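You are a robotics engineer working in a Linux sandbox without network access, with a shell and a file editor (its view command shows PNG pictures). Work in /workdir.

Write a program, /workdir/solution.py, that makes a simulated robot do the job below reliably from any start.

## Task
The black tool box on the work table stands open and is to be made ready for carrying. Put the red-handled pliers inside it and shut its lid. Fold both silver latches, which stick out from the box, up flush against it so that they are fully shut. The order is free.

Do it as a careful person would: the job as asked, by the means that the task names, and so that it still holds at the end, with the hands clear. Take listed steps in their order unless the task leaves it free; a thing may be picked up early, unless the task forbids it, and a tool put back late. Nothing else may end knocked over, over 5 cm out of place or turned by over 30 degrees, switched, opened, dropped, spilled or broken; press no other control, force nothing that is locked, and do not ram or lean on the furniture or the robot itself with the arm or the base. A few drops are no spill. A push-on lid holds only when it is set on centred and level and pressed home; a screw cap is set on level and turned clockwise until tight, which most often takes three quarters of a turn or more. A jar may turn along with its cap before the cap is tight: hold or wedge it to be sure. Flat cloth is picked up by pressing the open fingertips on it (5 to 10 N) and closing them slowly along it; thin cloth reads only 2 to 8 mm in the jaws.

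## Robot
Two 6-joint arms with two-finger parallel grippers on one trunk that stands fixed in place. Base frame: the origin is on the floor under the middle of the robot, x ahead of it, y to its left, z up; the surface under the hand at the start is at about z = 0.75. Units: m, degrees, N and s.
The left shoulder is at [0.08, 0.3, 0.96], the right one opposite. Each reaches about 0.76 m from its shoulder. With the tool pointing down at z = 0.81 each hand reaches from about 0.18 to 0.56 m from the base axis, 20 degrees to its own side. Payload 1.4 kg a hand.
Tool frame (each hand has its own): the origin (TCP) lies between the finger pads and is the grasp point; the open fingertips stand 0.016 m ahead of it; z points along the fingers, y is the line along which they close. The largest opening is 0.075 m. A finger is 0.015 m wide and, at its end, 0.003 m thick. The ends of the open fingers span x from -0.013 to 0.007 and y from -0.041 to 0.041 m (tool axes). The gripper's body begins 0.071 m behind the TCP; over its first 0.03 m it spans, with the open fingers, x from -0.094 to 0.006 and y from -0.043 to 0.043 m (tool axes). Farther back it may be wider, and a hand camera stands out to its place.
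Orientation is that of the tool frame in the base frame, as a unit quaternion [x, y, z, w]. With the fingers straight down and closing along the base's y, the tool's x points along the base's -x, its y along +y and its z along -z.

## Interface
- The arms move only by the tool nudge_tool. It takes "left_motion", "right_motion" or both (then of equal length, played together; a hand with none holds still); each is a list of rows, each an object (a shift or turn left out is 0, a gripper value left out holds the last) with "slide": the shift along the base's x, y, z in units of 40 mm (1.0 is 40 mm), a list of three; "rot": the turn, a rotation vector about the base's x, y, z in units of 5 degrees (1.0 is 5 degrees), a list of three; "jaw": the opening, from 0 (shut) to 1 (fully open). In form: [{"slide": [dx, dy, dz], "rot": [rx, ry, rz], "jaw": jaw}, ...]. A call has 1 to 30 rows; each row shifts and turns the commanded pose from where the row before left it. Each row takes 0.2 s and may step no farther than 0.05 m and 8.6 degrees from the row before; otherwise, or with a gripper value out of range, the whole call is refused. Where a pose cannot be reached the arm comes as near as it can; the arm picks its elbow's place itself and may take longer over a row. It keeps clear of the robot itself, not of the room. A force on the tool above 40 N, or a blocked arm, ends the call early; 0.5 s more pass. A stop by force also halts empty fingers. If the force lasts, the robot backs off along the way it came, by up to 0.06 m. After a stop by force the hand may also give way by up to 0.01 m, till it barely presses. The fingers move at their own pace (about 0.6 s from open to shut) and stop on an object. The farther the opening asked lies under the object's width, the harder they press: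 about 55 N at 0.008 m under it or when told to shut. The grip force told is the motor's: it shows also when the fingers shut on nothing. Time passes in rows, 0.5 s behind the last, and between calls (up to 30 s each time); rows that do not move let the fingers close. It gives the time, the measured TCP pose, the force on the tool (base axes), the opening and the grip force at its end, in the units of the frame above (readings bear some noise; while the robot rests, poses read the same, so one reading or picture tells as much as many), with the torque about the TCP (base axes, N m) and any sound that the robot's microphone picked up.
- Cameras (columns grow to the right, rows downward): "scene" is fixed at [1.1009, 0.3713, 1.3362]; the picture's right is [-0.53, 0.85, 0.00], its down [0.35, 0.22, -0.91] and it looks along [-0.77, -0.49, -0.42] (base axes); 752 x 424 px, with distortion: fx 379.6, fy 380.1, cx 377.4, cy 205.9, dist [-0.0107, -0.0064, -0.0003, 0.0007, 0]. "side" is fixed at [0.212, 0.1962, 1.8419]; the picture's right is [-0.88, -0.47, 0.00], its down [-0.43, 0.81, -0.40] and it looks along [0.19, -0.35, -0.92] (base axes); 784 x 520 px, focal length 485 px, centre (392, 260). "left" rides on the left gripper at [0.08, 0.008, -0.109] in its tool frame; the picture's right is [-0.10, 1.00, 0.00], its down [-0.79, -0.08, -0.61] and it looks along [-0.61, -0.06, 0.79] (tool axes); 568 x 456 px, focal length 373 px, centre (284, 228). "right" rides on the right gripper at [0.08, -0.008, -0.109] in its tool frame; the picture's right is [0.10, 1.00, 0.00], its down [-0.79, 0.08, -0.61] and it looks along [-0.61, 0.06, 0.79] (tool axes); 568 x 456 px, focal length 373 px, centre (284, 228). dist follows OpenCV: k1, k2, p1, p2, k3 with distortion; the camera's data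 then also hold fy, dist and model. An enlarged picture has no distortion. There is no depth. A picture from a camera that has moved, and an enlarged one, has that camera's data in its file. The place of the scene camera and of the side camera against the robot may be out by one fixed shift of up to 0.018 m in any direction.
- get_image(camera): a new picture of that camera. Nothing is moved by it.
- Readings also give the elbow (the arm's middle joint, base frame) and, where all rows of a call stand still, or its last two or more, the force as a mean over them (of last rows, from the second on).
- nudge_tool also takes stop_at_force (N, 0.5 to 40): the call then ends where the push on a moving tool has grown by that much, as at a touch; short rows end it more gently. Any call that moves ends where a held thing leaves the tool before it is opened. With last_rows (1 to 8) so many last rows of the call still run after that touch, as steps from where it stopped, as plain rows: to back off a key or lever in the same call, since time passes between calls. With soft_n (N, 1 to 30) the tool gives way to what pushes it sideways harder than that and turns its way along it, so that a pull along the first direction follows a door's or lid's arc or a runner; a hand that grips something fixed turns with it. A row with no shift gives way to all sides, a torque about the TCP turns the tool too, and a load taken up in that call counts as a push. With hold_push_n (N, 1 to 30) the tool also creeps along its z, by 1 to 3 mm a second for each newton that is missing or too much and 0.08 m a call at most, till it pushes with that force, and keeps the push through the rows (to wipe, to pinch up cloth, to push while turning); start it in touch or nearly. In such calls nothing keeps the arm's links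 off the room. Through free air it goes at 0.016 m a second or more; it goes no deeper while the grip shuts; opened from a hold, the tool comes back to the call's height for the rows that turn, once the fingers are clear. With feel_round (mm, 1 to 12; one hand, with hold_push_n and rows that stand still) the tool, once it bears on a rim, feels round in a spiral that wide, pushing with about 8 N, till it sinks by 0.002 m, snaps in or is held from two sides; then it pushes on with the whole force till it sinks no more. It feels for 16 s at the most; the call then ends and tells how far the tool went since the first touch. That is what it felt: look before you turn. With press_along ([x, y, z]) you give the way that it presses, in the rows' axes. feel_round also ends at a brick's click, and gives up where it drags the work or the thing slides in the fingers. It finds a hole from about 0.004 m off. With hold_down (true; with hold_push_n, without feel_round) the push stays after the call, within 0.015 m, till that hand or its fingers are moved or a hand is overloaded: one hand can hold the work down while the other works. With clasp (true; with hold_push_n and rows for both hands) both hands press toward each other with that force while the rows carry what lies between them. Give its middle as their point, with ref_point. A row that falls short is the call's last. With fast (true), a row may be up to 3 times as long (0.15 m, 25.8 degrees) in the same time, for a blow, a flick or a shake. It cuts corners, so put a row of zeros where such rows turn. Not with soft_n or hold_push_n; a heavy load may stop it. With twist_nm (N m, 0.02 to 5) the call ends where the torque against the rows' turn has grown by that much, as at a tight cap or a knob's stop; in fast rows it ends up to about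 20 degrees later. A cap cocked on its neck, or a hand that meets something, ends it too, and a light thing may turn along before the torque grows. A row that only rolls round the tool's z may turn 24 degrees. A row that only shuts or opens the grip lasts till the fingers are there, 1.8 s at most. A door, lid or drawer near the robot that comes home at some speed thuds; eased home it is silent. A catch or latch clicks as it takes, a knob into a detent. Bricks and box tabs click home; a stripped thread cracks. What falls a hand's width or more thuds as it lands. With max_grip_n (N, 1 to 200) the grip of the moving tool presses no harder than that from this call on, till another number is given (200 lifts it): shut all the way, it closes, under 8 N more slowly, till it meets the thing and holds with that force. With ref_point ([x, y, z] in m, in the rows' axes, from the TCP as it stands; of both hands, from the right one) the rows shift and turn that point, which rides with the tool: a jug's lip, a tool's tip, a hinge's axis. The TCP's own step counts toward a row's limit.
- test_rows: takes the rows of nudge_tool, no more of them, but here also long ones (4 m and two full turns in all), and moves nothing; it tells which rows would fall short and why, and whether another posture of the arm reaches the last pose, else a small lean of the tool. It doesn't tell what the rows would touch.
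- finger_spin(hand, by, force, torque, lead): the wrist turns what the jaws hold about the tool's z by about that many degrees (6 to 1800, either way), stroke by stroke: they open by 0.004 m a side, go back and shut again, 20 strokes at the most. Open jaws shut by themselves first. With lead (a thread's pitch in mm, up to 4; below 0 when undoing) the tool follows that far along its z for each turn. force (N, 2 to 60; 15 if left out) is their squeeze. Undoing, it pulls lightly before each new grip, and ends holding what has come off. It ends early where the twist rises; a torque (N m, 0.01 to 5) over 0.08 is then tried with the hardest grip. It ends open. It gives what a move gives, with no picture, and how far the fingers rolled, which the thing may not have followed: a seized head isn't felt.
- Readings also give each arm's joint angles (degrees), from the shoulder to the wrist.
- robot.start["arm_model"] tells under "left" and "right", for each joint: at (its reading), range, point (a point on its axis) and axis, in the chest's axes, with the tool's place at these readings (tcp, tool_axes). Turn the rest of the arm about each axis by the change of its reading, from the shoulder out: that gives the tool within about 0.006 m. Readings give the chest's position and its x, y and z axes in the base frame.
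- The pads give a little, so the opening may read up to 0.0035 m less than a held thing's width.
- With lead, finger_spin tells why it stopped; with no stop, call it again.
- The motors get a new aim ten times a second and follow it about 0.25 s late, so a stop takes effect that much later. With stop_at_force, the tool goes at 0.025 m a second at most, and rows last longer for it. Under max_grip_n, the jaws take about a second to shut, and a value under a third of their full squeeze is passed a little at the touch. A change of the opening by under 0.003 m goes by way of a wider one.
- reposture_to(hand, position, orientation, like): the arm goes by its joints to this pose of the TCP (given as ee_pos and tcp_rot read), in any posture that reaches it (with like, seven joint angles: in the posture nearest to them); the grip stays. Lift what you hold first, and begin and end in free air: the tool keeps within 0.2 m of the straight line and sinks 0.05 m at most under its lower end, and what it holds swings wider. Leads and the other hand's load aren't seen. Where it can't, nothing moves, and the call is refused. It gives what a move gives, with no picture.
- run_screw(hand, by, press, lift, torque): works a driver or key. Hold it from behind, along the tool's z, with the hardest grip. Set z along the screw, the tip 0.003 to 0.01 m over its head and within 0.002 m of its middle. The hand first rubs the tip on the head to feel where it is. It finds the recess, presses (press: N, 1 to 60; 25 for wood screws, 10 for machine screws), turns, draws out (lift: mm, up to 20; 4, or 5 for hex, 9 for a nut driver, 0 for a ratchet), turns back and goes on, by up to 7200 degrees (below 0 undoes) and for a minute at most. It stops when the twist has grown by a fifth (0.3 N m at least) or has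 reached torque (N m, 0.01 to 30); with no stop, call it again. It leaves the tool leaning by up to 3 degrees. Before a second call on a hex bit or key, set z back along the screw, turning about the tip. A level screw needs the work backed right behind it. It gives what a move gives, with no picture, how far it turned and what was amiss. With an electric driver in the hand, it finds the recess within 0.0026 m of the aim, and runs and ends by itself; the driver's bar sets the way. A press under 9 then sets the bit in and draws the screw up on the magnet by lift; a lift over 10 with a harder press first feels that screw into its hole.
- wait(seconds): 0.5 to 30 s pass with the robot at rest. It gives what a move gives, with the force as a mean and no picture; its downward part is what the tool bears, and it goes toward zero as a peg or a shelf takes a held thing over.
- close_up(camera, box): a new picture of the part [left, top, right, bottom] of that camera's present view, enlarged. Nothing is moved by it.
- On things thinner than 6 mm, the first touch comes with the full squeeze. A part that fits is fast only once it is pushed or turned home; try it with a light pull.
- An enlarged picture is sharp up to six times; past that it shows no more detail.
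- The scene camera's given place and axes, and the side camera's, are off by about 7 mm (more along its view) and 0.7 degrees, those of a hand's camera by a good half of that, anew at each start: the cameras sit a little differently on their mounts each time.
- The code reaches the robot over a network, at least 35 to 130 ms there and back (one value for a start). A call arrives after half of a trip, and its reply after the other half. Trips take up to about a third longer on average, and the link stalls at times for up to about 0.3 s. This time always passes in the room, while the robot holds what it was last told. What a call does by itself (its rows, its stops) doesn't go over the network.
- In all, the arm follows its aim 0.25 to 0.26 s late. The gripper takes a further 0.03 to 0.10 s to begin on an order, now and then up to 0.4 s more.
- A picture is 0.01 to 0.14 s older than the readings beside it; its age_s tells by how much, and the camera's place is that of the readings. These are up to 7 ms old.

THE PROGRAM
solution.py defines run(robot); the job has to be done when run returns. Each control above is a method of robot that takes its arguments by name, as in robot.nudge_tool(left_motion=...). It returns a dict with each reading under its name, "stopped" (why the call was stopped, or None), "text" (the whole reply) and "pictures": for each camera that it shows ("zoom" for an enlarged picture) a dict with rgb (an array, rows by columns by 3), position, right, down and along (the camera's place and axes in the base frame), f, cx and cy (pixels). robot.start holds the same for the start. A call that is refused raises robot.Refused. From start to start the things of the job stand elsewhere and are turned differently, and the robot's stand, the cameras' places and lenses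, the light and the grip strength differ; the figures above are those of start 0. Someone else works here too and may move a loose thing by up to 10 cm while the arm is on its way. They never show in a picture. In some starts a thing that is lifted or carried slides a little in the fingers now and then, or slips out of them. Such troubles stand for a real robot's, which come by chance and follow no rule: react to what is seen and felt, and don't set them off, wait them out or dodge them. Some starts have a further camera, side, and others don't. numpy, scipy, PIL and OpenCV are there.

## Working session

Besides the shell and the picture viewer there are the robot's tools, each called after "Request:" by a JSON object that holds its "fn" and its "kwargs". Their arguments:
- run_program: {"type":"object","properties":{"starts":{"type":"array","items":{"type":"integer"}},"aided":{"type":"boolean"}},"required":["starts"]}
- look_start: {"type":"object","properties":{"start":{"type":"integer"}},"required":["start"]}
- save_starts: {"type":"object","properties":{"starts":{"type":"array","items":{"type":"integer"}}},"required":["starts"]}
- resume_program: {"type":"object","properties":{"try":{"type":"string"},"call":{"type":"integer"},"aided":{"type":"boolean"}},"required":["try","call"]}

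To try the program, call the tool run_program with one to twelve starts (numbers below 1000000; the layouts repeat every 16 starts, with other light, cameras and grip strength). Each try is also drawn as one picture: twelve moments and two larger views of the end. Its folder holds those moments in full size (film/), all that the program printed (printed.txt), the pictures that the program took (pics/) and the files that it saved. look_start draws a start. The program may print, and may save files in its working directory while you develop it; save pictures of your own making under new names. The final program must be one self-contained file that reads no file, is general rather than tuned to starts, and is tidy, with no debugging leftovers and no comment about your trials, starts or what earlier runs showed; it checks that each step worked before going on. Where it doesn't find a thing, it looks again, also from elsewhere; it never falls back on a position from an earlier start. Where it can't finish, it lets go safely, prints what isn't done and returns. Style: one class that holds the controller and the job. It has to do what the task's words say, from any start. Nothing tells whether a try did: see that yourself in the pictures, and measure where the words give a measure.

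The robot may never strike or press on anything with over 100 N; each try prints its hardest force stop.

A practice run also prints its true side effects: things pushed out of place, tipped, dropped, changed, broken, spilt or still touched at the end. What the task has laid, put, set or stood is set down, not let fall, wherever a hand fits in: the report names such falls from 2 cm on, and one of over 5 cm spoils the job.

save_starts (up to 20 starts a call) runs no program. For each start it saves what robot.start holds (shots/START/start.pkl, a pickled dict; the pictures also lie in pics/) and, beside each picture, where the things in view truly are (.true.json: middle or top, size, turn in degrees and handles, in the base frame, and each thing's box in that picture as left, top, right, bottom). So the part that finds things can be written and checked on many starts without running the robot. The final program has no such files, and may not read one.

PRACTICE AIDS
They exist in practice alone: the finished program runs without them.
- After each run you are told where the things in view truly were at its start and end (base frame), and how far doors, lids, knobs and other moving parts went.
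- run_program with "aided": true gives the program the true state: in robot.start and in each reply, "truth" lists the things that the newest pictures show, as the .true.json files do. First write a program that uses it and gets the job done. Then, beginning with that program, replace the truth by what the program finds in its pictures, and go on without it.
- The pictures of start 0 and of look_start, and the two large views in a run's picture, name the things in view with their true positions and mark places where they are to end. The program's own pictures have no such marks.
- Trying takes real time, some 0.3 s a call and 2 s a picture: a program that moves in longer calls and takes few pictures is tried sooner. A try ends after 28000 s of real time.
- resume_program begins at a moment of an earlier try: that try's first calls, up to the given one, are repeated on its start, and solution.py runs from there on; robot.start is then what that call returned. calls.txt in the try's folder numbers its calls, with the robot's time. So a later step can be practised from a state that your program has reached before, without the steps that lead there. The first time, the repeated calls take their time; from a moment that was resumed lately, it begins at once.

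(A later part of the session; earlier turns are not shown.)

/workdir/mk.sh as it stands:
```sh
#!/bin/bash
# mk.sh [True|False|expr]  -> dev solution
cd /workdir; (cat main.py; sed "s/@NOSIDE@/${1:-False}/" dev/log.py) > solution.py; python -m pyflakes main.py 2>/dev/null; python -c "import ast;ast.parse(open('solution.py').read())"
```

View /workdir/v/b.jpg

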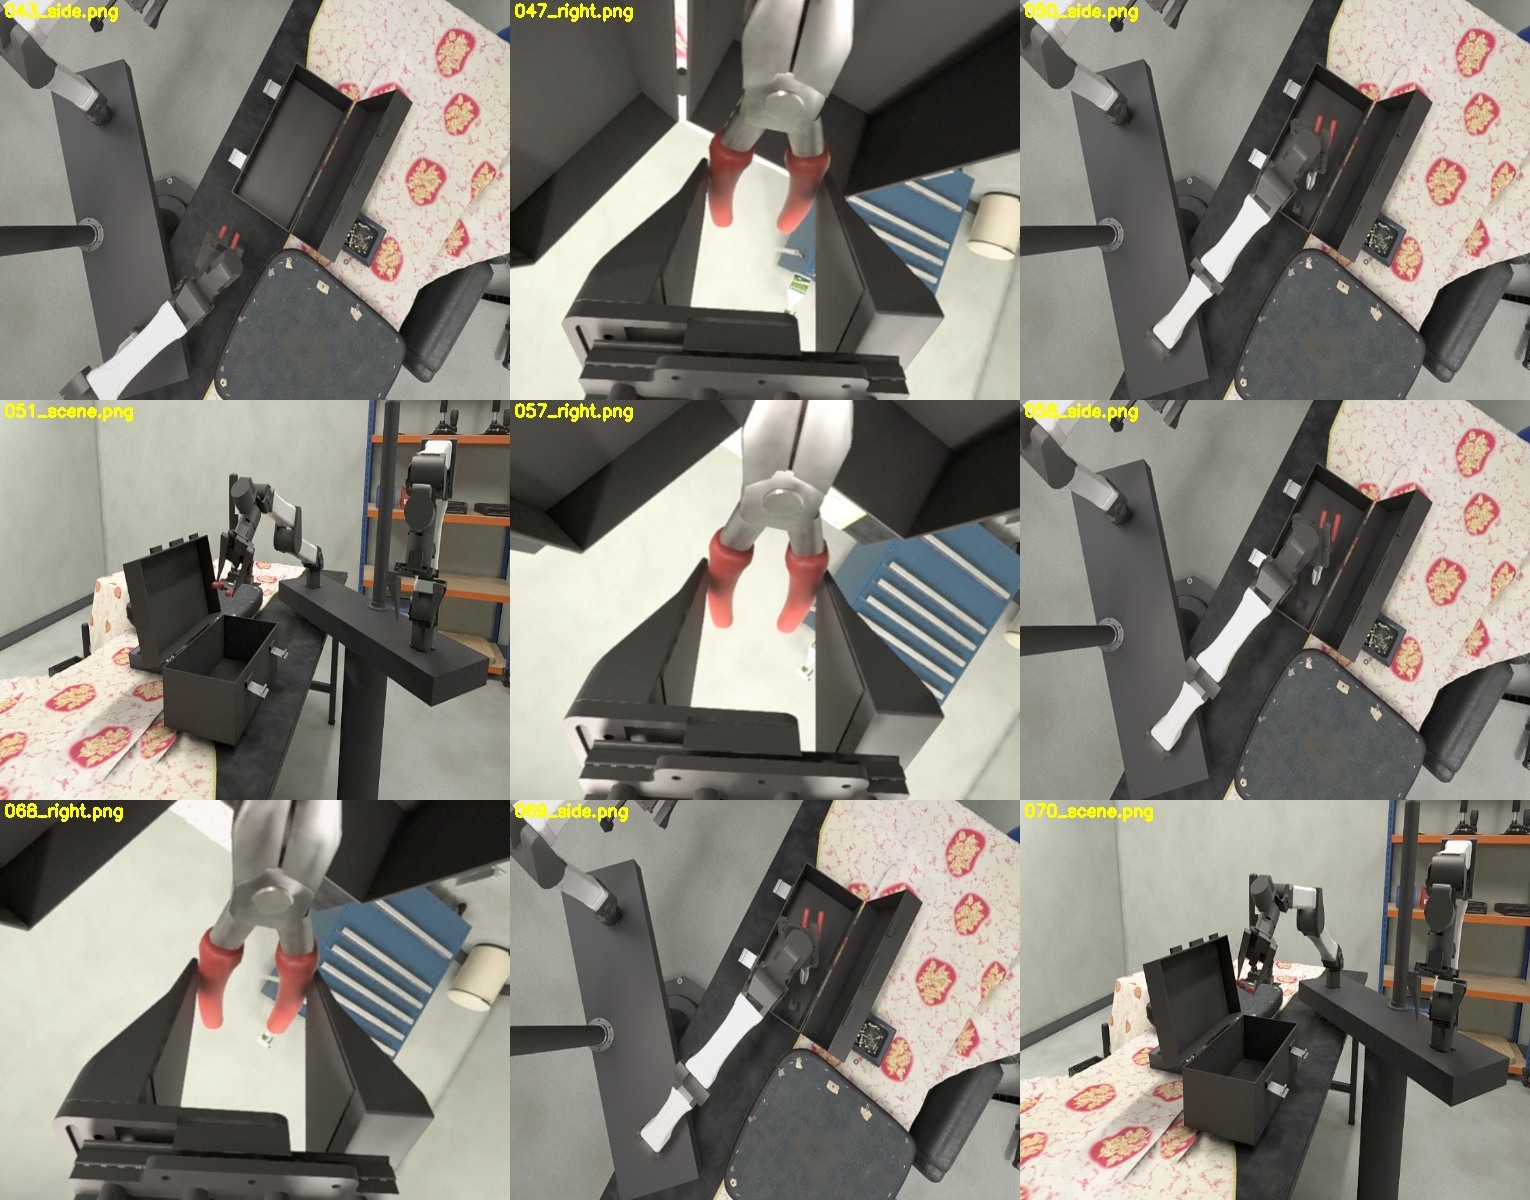

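View /workdir/v/c.jpg

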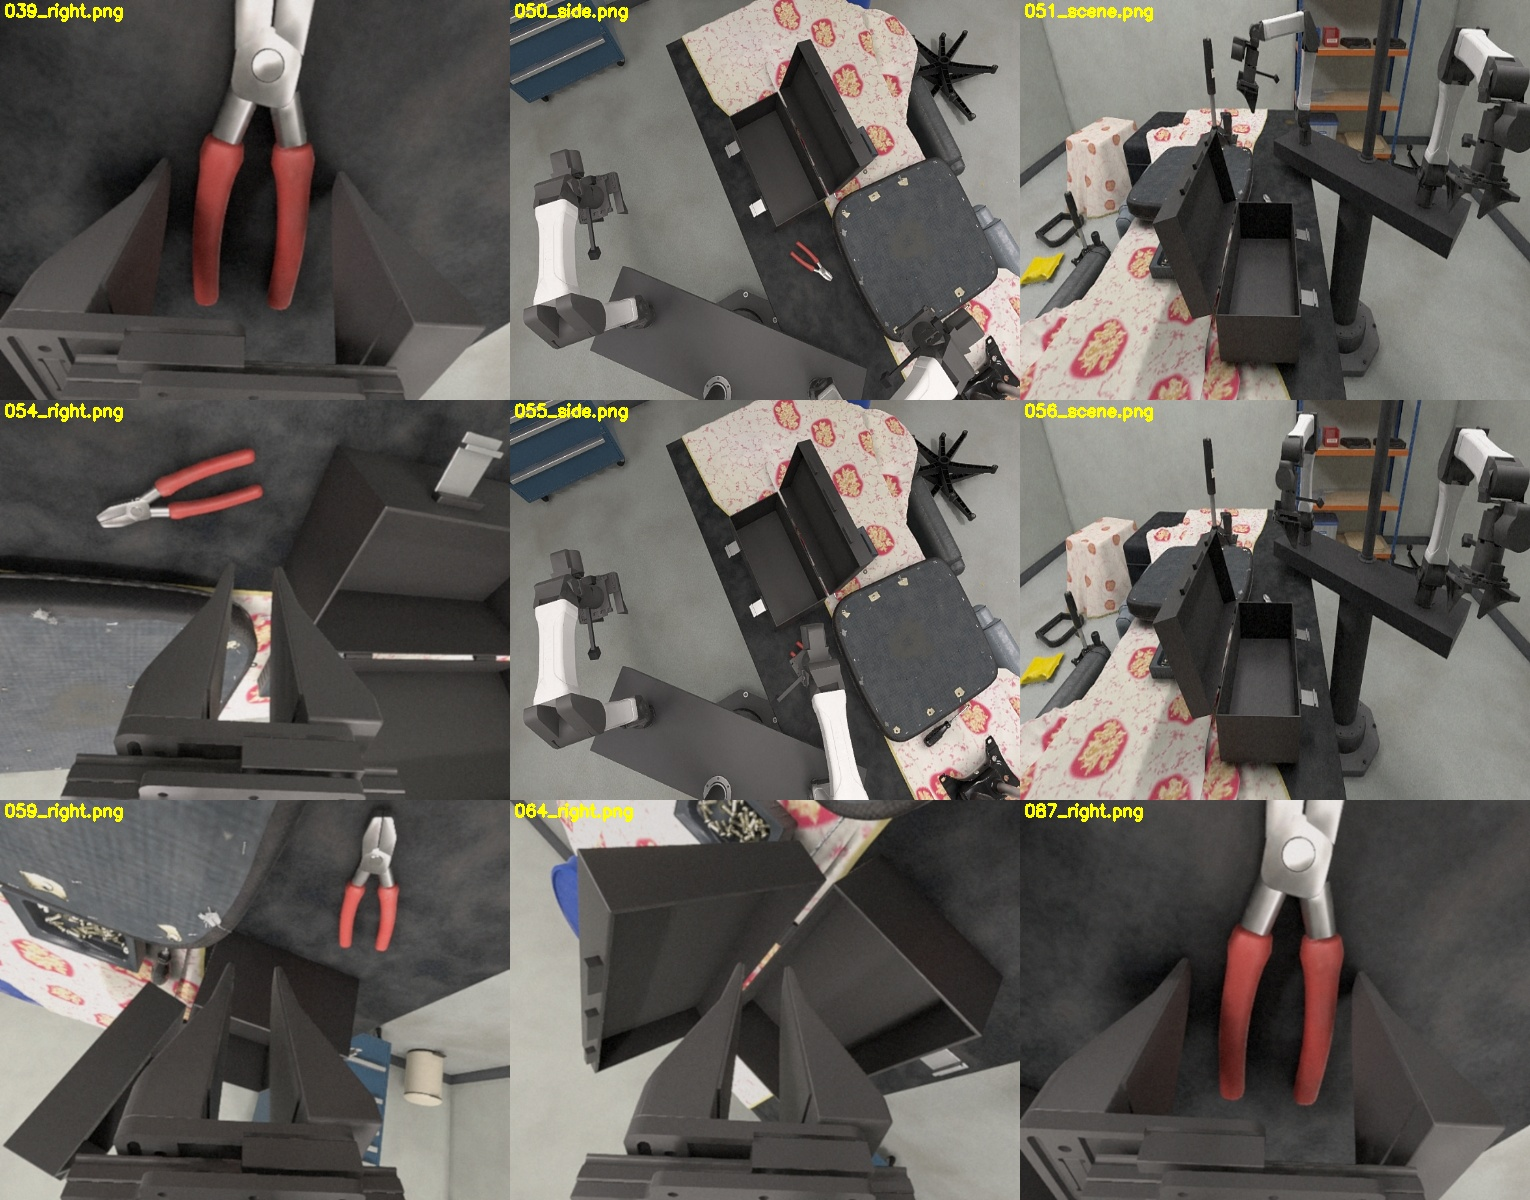

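View /workdir/v/a.jpg

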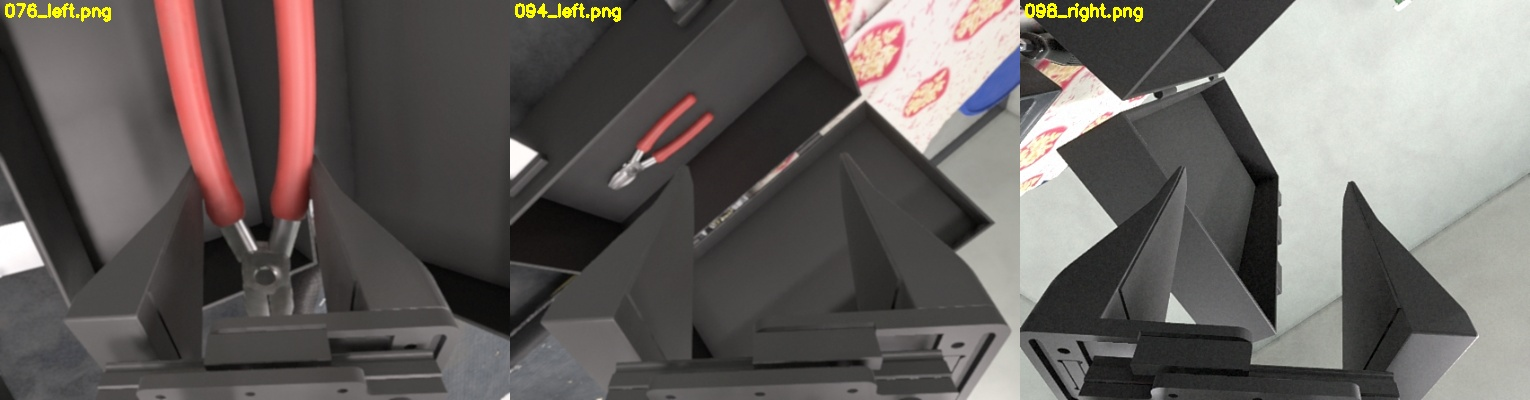

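```bash
cd /workdir && ./mk.sh False 2>/dev/null; tail -3 solution.py
```

```text
    except Exception: L(traceback.format_exc()); print(traceback.format_exc()[-600:])
    pickle.dump(({k: v for k, v in robot.start.items()}, j.shots), open('shots.pkl', 'wb'))
    print('t', j.reading['time_s'], 'cpu', round(time.process_time()))
```

Request:
{"fn": "run_program", "kwargs": {"starts": [2002], "aided": true}}

```text
start 2002: the program ran to its end; ended at 505 s after 212 calls; force stops 0; side effects: none; picture: runs/045_start2002/film.png
truly, at the start (base frame, m): pliers middle [0.334, -0.149, 0.758], turned -129.0 degrees; tool box top [0.622, 0.07, 0.76], turned -135.0 degrees; tool box lid middle [0.742, -0.059, 0.975], turned to 105.0 degrees (shut 0.0, open 105.0); left catch middle [0.607, 0.236, 0.841], turned to 100.0 degrees (shut 0.0, open 100.0); right catch middle [0.452, 0.081, 0.835], turned to 100.0 degrees (shut 0.0, open 100.0); screw middle [0.537, -0.221, 0.821], turned -135.0 degrees; chair seat middle [0.538, -0.492, 0.79], turned -135.0 degrees; tool box middle [0.621, 0.069, 0.82], turned -135.0 degrees; washer middle [0.731, -0.283, 0.751], turned -135.0 degrees; screw middle [0.757, -0.247, 0.766], turned -138.0 degrees; screw middle [0.744, -0.181, 0.767], turned 75.0 degrees; screw middle [0.758, -0.225, 0.769], turned 87.0 degrees; screw middle [0.772, -0.237, 0.766], turned 21.0 degrees; screw middle [0.779, -0.253, 0.766], turned 165.0 degrees; screw middle [0.775, -0.217, 0.767], turned 54.0 degrees; screw tray middle [0.771, -0.207, 0.77], turned -135.0 degrees
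truly, at the end (base frame, m): tool box lid middle [0.615, 0.072, 0.921], turned to -0.0 degrees (shut 0.0, open 105.0); left catch middle [0.613, 0.23, 0.872], turned to 0.0 degrees (shut 0.0, open 100.0); right catch middle [0.458, 0.074, 0.869], turned to 0.0 degrees (shut 0.0, open 100.0); flat screwdriver middle [0.336, -0.679, 0.764], turned -39.0 degrees; chair seat middle [0.538, -0.492, 0.79], turned -135.0 degrees; tension knob middle [0.159, -0.78, 0.846], turned to 720.0 degrees (shut 0.0, open 2160.0); gas lift column middle [0.221, -0.834, 1.078], slid to 0.1 (shut 0.0, open 0.1); screw middle [0.622, -0.316, 0.821], turned -135.0 degrees; rocking housing middle [0.201, -0.816, 0.809], turned to -0.0 degrees (shut 0.0, open 12.0)
truly, parts that move: tool box lid turns from 0 (shut) to 105 (open) degrees: 105 at the start, -0 to 105 on the way, -0 at the end; left catch turns from 0 (shut) to 100 (open) degrees: 100 at the start, -0 to 100 on the way, 0 at the end; right catch turns from 0 (shut) to 100 (open) degrees: 100 at the start, 0 to 100 on the way, 0 at the end; tension knob turns from 0 (shut) to 2160 (open) degrees: 720 at the start, 720 to 720 on the way, 720 at the end; gas lift column slides from 0 (shut) to 100 (open) mm: 100 at the start, 100 to 100 on the way, 100 at the end; rocking housing turns from 0 (shut) to 12 (open) degrees: -0 at the start, -0 to -0 on the way, -0 at the end
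Trying again: the pliers have moved.
Trying again: something lies too close beside the pliers.
Done: the pliers are in the box, and its lid and both latches are shut.
t 505.3 cpu 209
```

```bash
cd /workdir && cp dev/main_v37.py solution.py; sed -n '/set_down/,/shut_lid/p' runs/045_start2002/log.txt | cut -c1-250 | sed -e 's/lid 105.0 L 100.0 R 100.0 box \[[^]]*\]//' | head -120
```

```text
  set_down ['left']
    find_box []
      picture #31 side
      picture #32 scene
      observe side False q 0.85 n [1773. 1941.   71.   71.] ang [  0.  105.   93.9  93.6] box [0.626 0.069 0.762] [  2.   -0.  -44.8] 
      observe scene False q 0.87 n [1463. 1447.   69.   57.] ang [  0.  105.  100.   99.8] box [0.626 0.069 0.762] [  2.   -0.  -44.7] 
    search (2.27, 'left', [[-31.0, 43.0, 47.0, 54.0, 9.0, 84.0], [-30.0, 68.0, 46.0, 45.0, 12.0, 84.0]])
    travel ['left']
      l t349.5 n30 tip [ 0.014 -0.09   0.253] err [-12.  -8.  12.] [-2.6  1.9  2.4] trim [0. 0. 0.] F [-9.8, 4.9, -7.4] T [-0.1, -0.07, 0.03] w 0.0502   |  pl [0.555, -0.013, 1.006] -109.0 tilt 33
      l t350.6 n2 tip [ 0.01  -0.082  0.229] err [ -9.   1. -11.] [ 0.8  2.4 -0.2] trim [0. 0. 0.] F [-7.2, 2.3, -4.5] T [-0.04, -0.06, 0.06] w 0.0502   |  pl [0.557, -0.003, 0.983] -112.0 tilt 31
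    picture #33 left
    observe left False q 0.68 n [560. 448.   0.   0.] ang [  0. 105. 100. 100.] box [0.625 0.07  0.761] [  2.    0.  -44.7] ([-0.5, -0.2, 0.1, 2.1, -1.0, 3.0], [9.0, -3.0, 2.0])
    settle ['left']
      l t352.7 n2 tip [ 0.015 -0.076  0.234] err [ -8.   1. -13.] [0.8 2.4 0.1] trim [7. 1. 7.] F [-3.6, 1.7, -3.2] T [-0.01, -0.03, 0.02] w 0.0502   |  pl [0.565, 0.001, 0.987] -112.0 tilt 32
      l t353.4 n1 tip [ 0.017 -0.075  0.24 ] err [ -7.   1. -11.] [0.6 2.1 0.1] trim [ 8. -0. 12.] F [-8.5, 4.6, -5.0] T [-0.04, -0.02, 0.0] w 0.0502   |  pl [0.568, -0.001, 0.993] -112.0 tilt 32
    l t358.4 n22 tip [ 0.024 -0.071  0.03 ] err [-6.  1. -3.] [ 0.5  0.9 -0. ] trim [ 8. -0. 12.] F [7.3, -5.5, -1.4] T [0.08, 0.06, -0.03] w 0.0502   |  pl [0.58, 0.005, 0.785] -112.0 tilt 18
    let_go ['left']
      touch_down ['left']
        l t359.4 n1 tip [ 0.023 -0.071  0.027] err [-6.  1. -3.] [0.6 1.  0.1] trim [ 8. -0. 12.] F [0.4, -1.3, -0.6] T [0.06, 0.05, 0.05] w 0.0502   |  pl [0.58, 0.005, 0.782] -112.0 tilt 18
        l t360.2 n1 tip [ 0.023 -0.071  0.022] err [-6.  1. -4.] [0.6 1.  0. ] trim [ 8. -0. 12.] F [-0.5, 0.5, -0.9] T [0.05, 0.01, 0.01] w 0.0502   |  pl [0.58, 0.005, 0.777] -112.0 tilt 18
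        l t360.9 n1 tip [ 0.024 -0.072  0.017] err [-6.  0. -4.] [ 0.6  1.  -0. ] trim [ 8. -0. 12.] F [8.9, -3.9, -2.0] T [0.05, 0.03, 0.0] w 0.0502   |  pl [0.58, 0.005, 0.772] -112.0 tilt 18
        l t361.7 n1 tip [ 0.022 -0.072  0.015] err [-7.  1. -2.] [0.7 1.2 0. ] trim [ 8. -0. 12.] F [2.0, -0.9, 1.1] T [0.13, 0.08, 0.0] w 0.0502   |  pl [0.579, 0.006, 0.771] -112.0 tilt 18
        l t362.7 n1 tip [ 0.024 -0.071  0.016] err [-5.  1.  2.] [ 0.5  0.8 -0. ] trim [ 8. -0. 12.] F [11.2, -6.5, 2.2] T [0.16, 0.24, 0.01] w 0.0502   |  pl [0.58, 0.005, 0.771] -112.0 tilt 19
        l t363.4 n1 tip [ 0.024 -0.071  0.015] err [-5.  1.  5.] [0.5 0.8 0.1] trim [ 8. -0. 12.] F [9.0, -4.6, 4.1] T [0.18, 0.25, -0.03] w 0.0502   |  pl [0.581, 0.005, 0.771] -112.0 tilt 19
        l t364.2 n1 tip [ 0.024 -0.071  0.015] err [-5.  1.  9.] [0.5 0.8 0.1] trim [ 8. -0. 12.] F [9.2, -4.7, 5.5] T [0.27, 0.27, -0.02] w 0.0502   |  pl [0.581, 0.005, 0.771] -112.0 tilt 19
        l t365.1 n1 tip [ 0.024 -0.071  0.015] err [-5.  1. 13.] [ 0.5  0.8 -0. ] trim [ 8. -0. 12.] F [8.8, -4.1, 6.5] T [0.27, 0.34, -0.01] w 0.0502   |  pl [0.581, 0.005, 0.771] -112.0 tilt 19
        l t365.8 n1 tip [ 0.025 -0.071  0.015] err [-4.  0. 17.] [0.3 0.5 0.1] trim [ 8. -0. 12.] F [7.4, -3.6, 7.6] T [0.24, 0.36, -0.01] w 0.0502   |  pl [0.582, 0.005, 0.771] -112.0 tilt 19
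      l t367.4 n4 tip [ 0.034 -0.068  0.018] err [ 4. -4. 21.] [-0.5 -1.4  0. ] trim [ 8. -0. 12.] F [-4.2, 3.3, 5.0] T [0.11, 0.15, -0.01] w 0.068   |  pl [0.585, 0.004, 0.766] -113.0 tilt 1
    l t371.3 n16 tip [ 0.023 -0.07   0.243] err [ 1.  1. -9.] [ 0.3  0.8 -0.1] trim [ 8. -0. 12.] F [-8.5, 4.9, -4.0] T [0.0, -0.1, 0.02] w 0.068   |  pl [0.585, 0.004, 0.766] -113.0 tilt 1
stow_pliers []
  find_pliers []
    inspect_pliers ['left']
      travel ['left']
        l t378.0 n30 tip [-0.107 -0.057  0.193] err [ 1. -2. -7.] [ 0.7  0.4 -0.1] trim [0. 0. 0.] F [6.7, -1.0, 0.9] T [0.1, 0.06, -0.02] w 0.068   |  pl [0.585, 0.004, 0.766] -113.0 tilt 1
      picture #34 left
      observe left False q 0.80 n [728. 336.   8. 184.] ang [  0.  105.   98.4  94.1] box [0.625 0.069 0.761] [  1.9   0.  -44.7] ([-0.5, 0.3, 0.0, 1.7, -1.0, 3.0], [8.0, -1.0, 4.0])
      spot left score 0.84 shown 1.00 at [0.598 0.006 0.768] -111.7 spread 0 raised 0.000
shut_lid []
```

```bash
cd /workdir && cat > solution.py <<'E'
def run(robot):
    print(robot.start["text"][:1800])
E
```

```text
(no output)
```

Request:
{"fn": "resume_program", "kwargs": {"try": "044_start2002", "call": 39}}

```text
start 2002: the program ran to its end; ended at 105 s after 0 calls; force stops 0; side effects: pliers is still touched; pliers/arm is still touched; picture: runs/046_start2002/film.png
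truly, at the start (base frame, m): pliers middle [0.334, -0.149, 0.758], turned -129.0 degrees; tool box top [0.622, 0.07, 0.76], turned -135.0 degrees; tool box lid middle [0.742, -0.059, 0.975], turned to 105.0 degrees (shut 0.0, open 105.0); left catch middle [0.607, 0.236, 0.841], turned to 100.0 degrees (shut 0.0, open 100.0); right catch middle [0.452, 0.081, 0.835], turned to 100.0 degrees (shut 0.0, open 100.0); screw middle [0.537, -0.221, 0.821], turned -135.0 degrees; chair seat middle [0.538, -0.492, 0.79], turned -135.0 degrees; tool box middle [0.621, 0.069, 0.82], turned -135.0 degrees; washer middle [0.731, -0.283, 0.751], turned -135.0 degrees; screw middle [0.757, -0.247, 0.766], turned -138.0 degrees; screw middle [0.744, -0.181, 0.767], turned 75.0 degrees; screw middle [0.758, -0.225, 0.769], turned 87.0 degrees; screw middle [0.772, -0.237, 0.766], turned 21.0 degrees; screw middle [0.779, -0.253, 0.766], turned 165.0 degrees; screw middle [0.775, -0.217, 0.767], turned 54.0 degrees; screw tray middle [0.771, -0.207, 0.77], turned -135.0 degrees
truly, at the end (base frame, m): pliers middle [0.597, 0.028, 0.981], turned -121.0 degrees; tool box top [0.622, 0.07, 0.76], turned -135.0 degrees; tool box lid middle [0.742, -0.059, 0.975], turned to 105.0 degrees (shut 0.0, open 105.0); left catch middle [0.607, 0.236, 0.841], turned to 100.0 degrees (shut 0.0, open 100.0); right catch middle [0.452, 0.081, 0.835], turned to 100.0 degrees (shut 0.0, open 100.0); tool box middle [0.621, 0.069, 0.82], turned -135.0 degrees; screw middle [0.744, -0.181, 0.767], turned 75.0 degrees; screw middle [0.789, -0.194, 0.766], turned -133.0 degrees; screw tray middle [0.771, -0.207, 0.77], turned -135.0 degrees; screw middle [0.758, -0.225, 0.769], turned 87.0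 degrees; screw middle [0.775, -0.217, 0.767], turned 54.0 degrees; screw middle [0.81, -0.198, 0.77], turned 59.0 degrees; screw middle [0.757, -0.247, 0.766], turned -138.0 degrees; screw middle [0.772, -0.237, 0.766], turned 21.0 degrees; washer middle [0.792, -0.223, 0.763], turned -115.0 degrees; screw middle [0.829, -0.217, 0.766], turned 2.0 degrees
truly, parts that move: tool box lid turns from 0 (shut) to 105 (open) degrees: 105 at the start, 105 to 105 on the way, 105 at the end; left catch turns from 0 (shut) to 100 (open) degrees: 100 at the start, 100 to 100 on the way, 100 at the end; right catch turns from 0 (shut) to 100 (open) degrees: 100 at the start, 100 to 100 on the way, 100 at the end; tension knob turns from 0 (shut) to 2160 (open) degrees: 720 at the start, 720 to 720 on the way, 720 at the end; gas lift column slides from 0 (shut) to 100 (open) mm: 100 at the start, 100 to 100 on the way, 100 at the end; rocking housing turns from 0 (shut) to 12 (open) degrees: -0 at the start, -0 to -0 on the way, -0 at the end
time_s: 105.0
left_ee_pos: [0.2809, 0.4542, 1.0089]
left_tcp_rot: [-0.297, 0.947, 0.039, 0.12]
left_force: [-0.2, -0.9, 0.0]
left_ft_torque: [-0.01, 0.0, 0.02]
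left_grip_width: 0.0749
left_gripper_force: 0.1
left_joint angles: [-34.9, -4.1, 0.0, 101.2, 68.4, 90.0, -0.1]
left_elbow: [0.0608, 0.3008, 1.2231]
right_ee_pos: [0.6001, 0.0585, 1.0469]
right_tcp_rot: [-0.439, 0.752, 0.018, 0.491]
right_force: [-5.4, -4.1, -6.1]
right_ft_torque: [-0.05, 0.0, 0.0]
right_grip_width: 0.0517
right_gripper_force: 50.4
right_joint angles: [36.2, 50.2, 0.0, 36.2, 34.8, 93.3, -26.2]
right_elbow: [0.2399, -0.169, 1.1292]
right joints allow a turn about the tool's z of: [140.0, -90.0]
chest position: [-0.0001, 0.0, 0.96]
chest axes: [[1.0, 0.0, -0.0001], [0.0, 1.0, 0.0], [0.0001, 0.0, 1.0]]
stops so far: 1
stopped in row 4 (right hand): the arm was blocked; the commanded pose is now the measured one
```

```bash
cd /workdir && cp dev/main_v37.py solution.py && cmp solution.py runs/044_start2002/solution.py && echo identical
```

```text
identical
```

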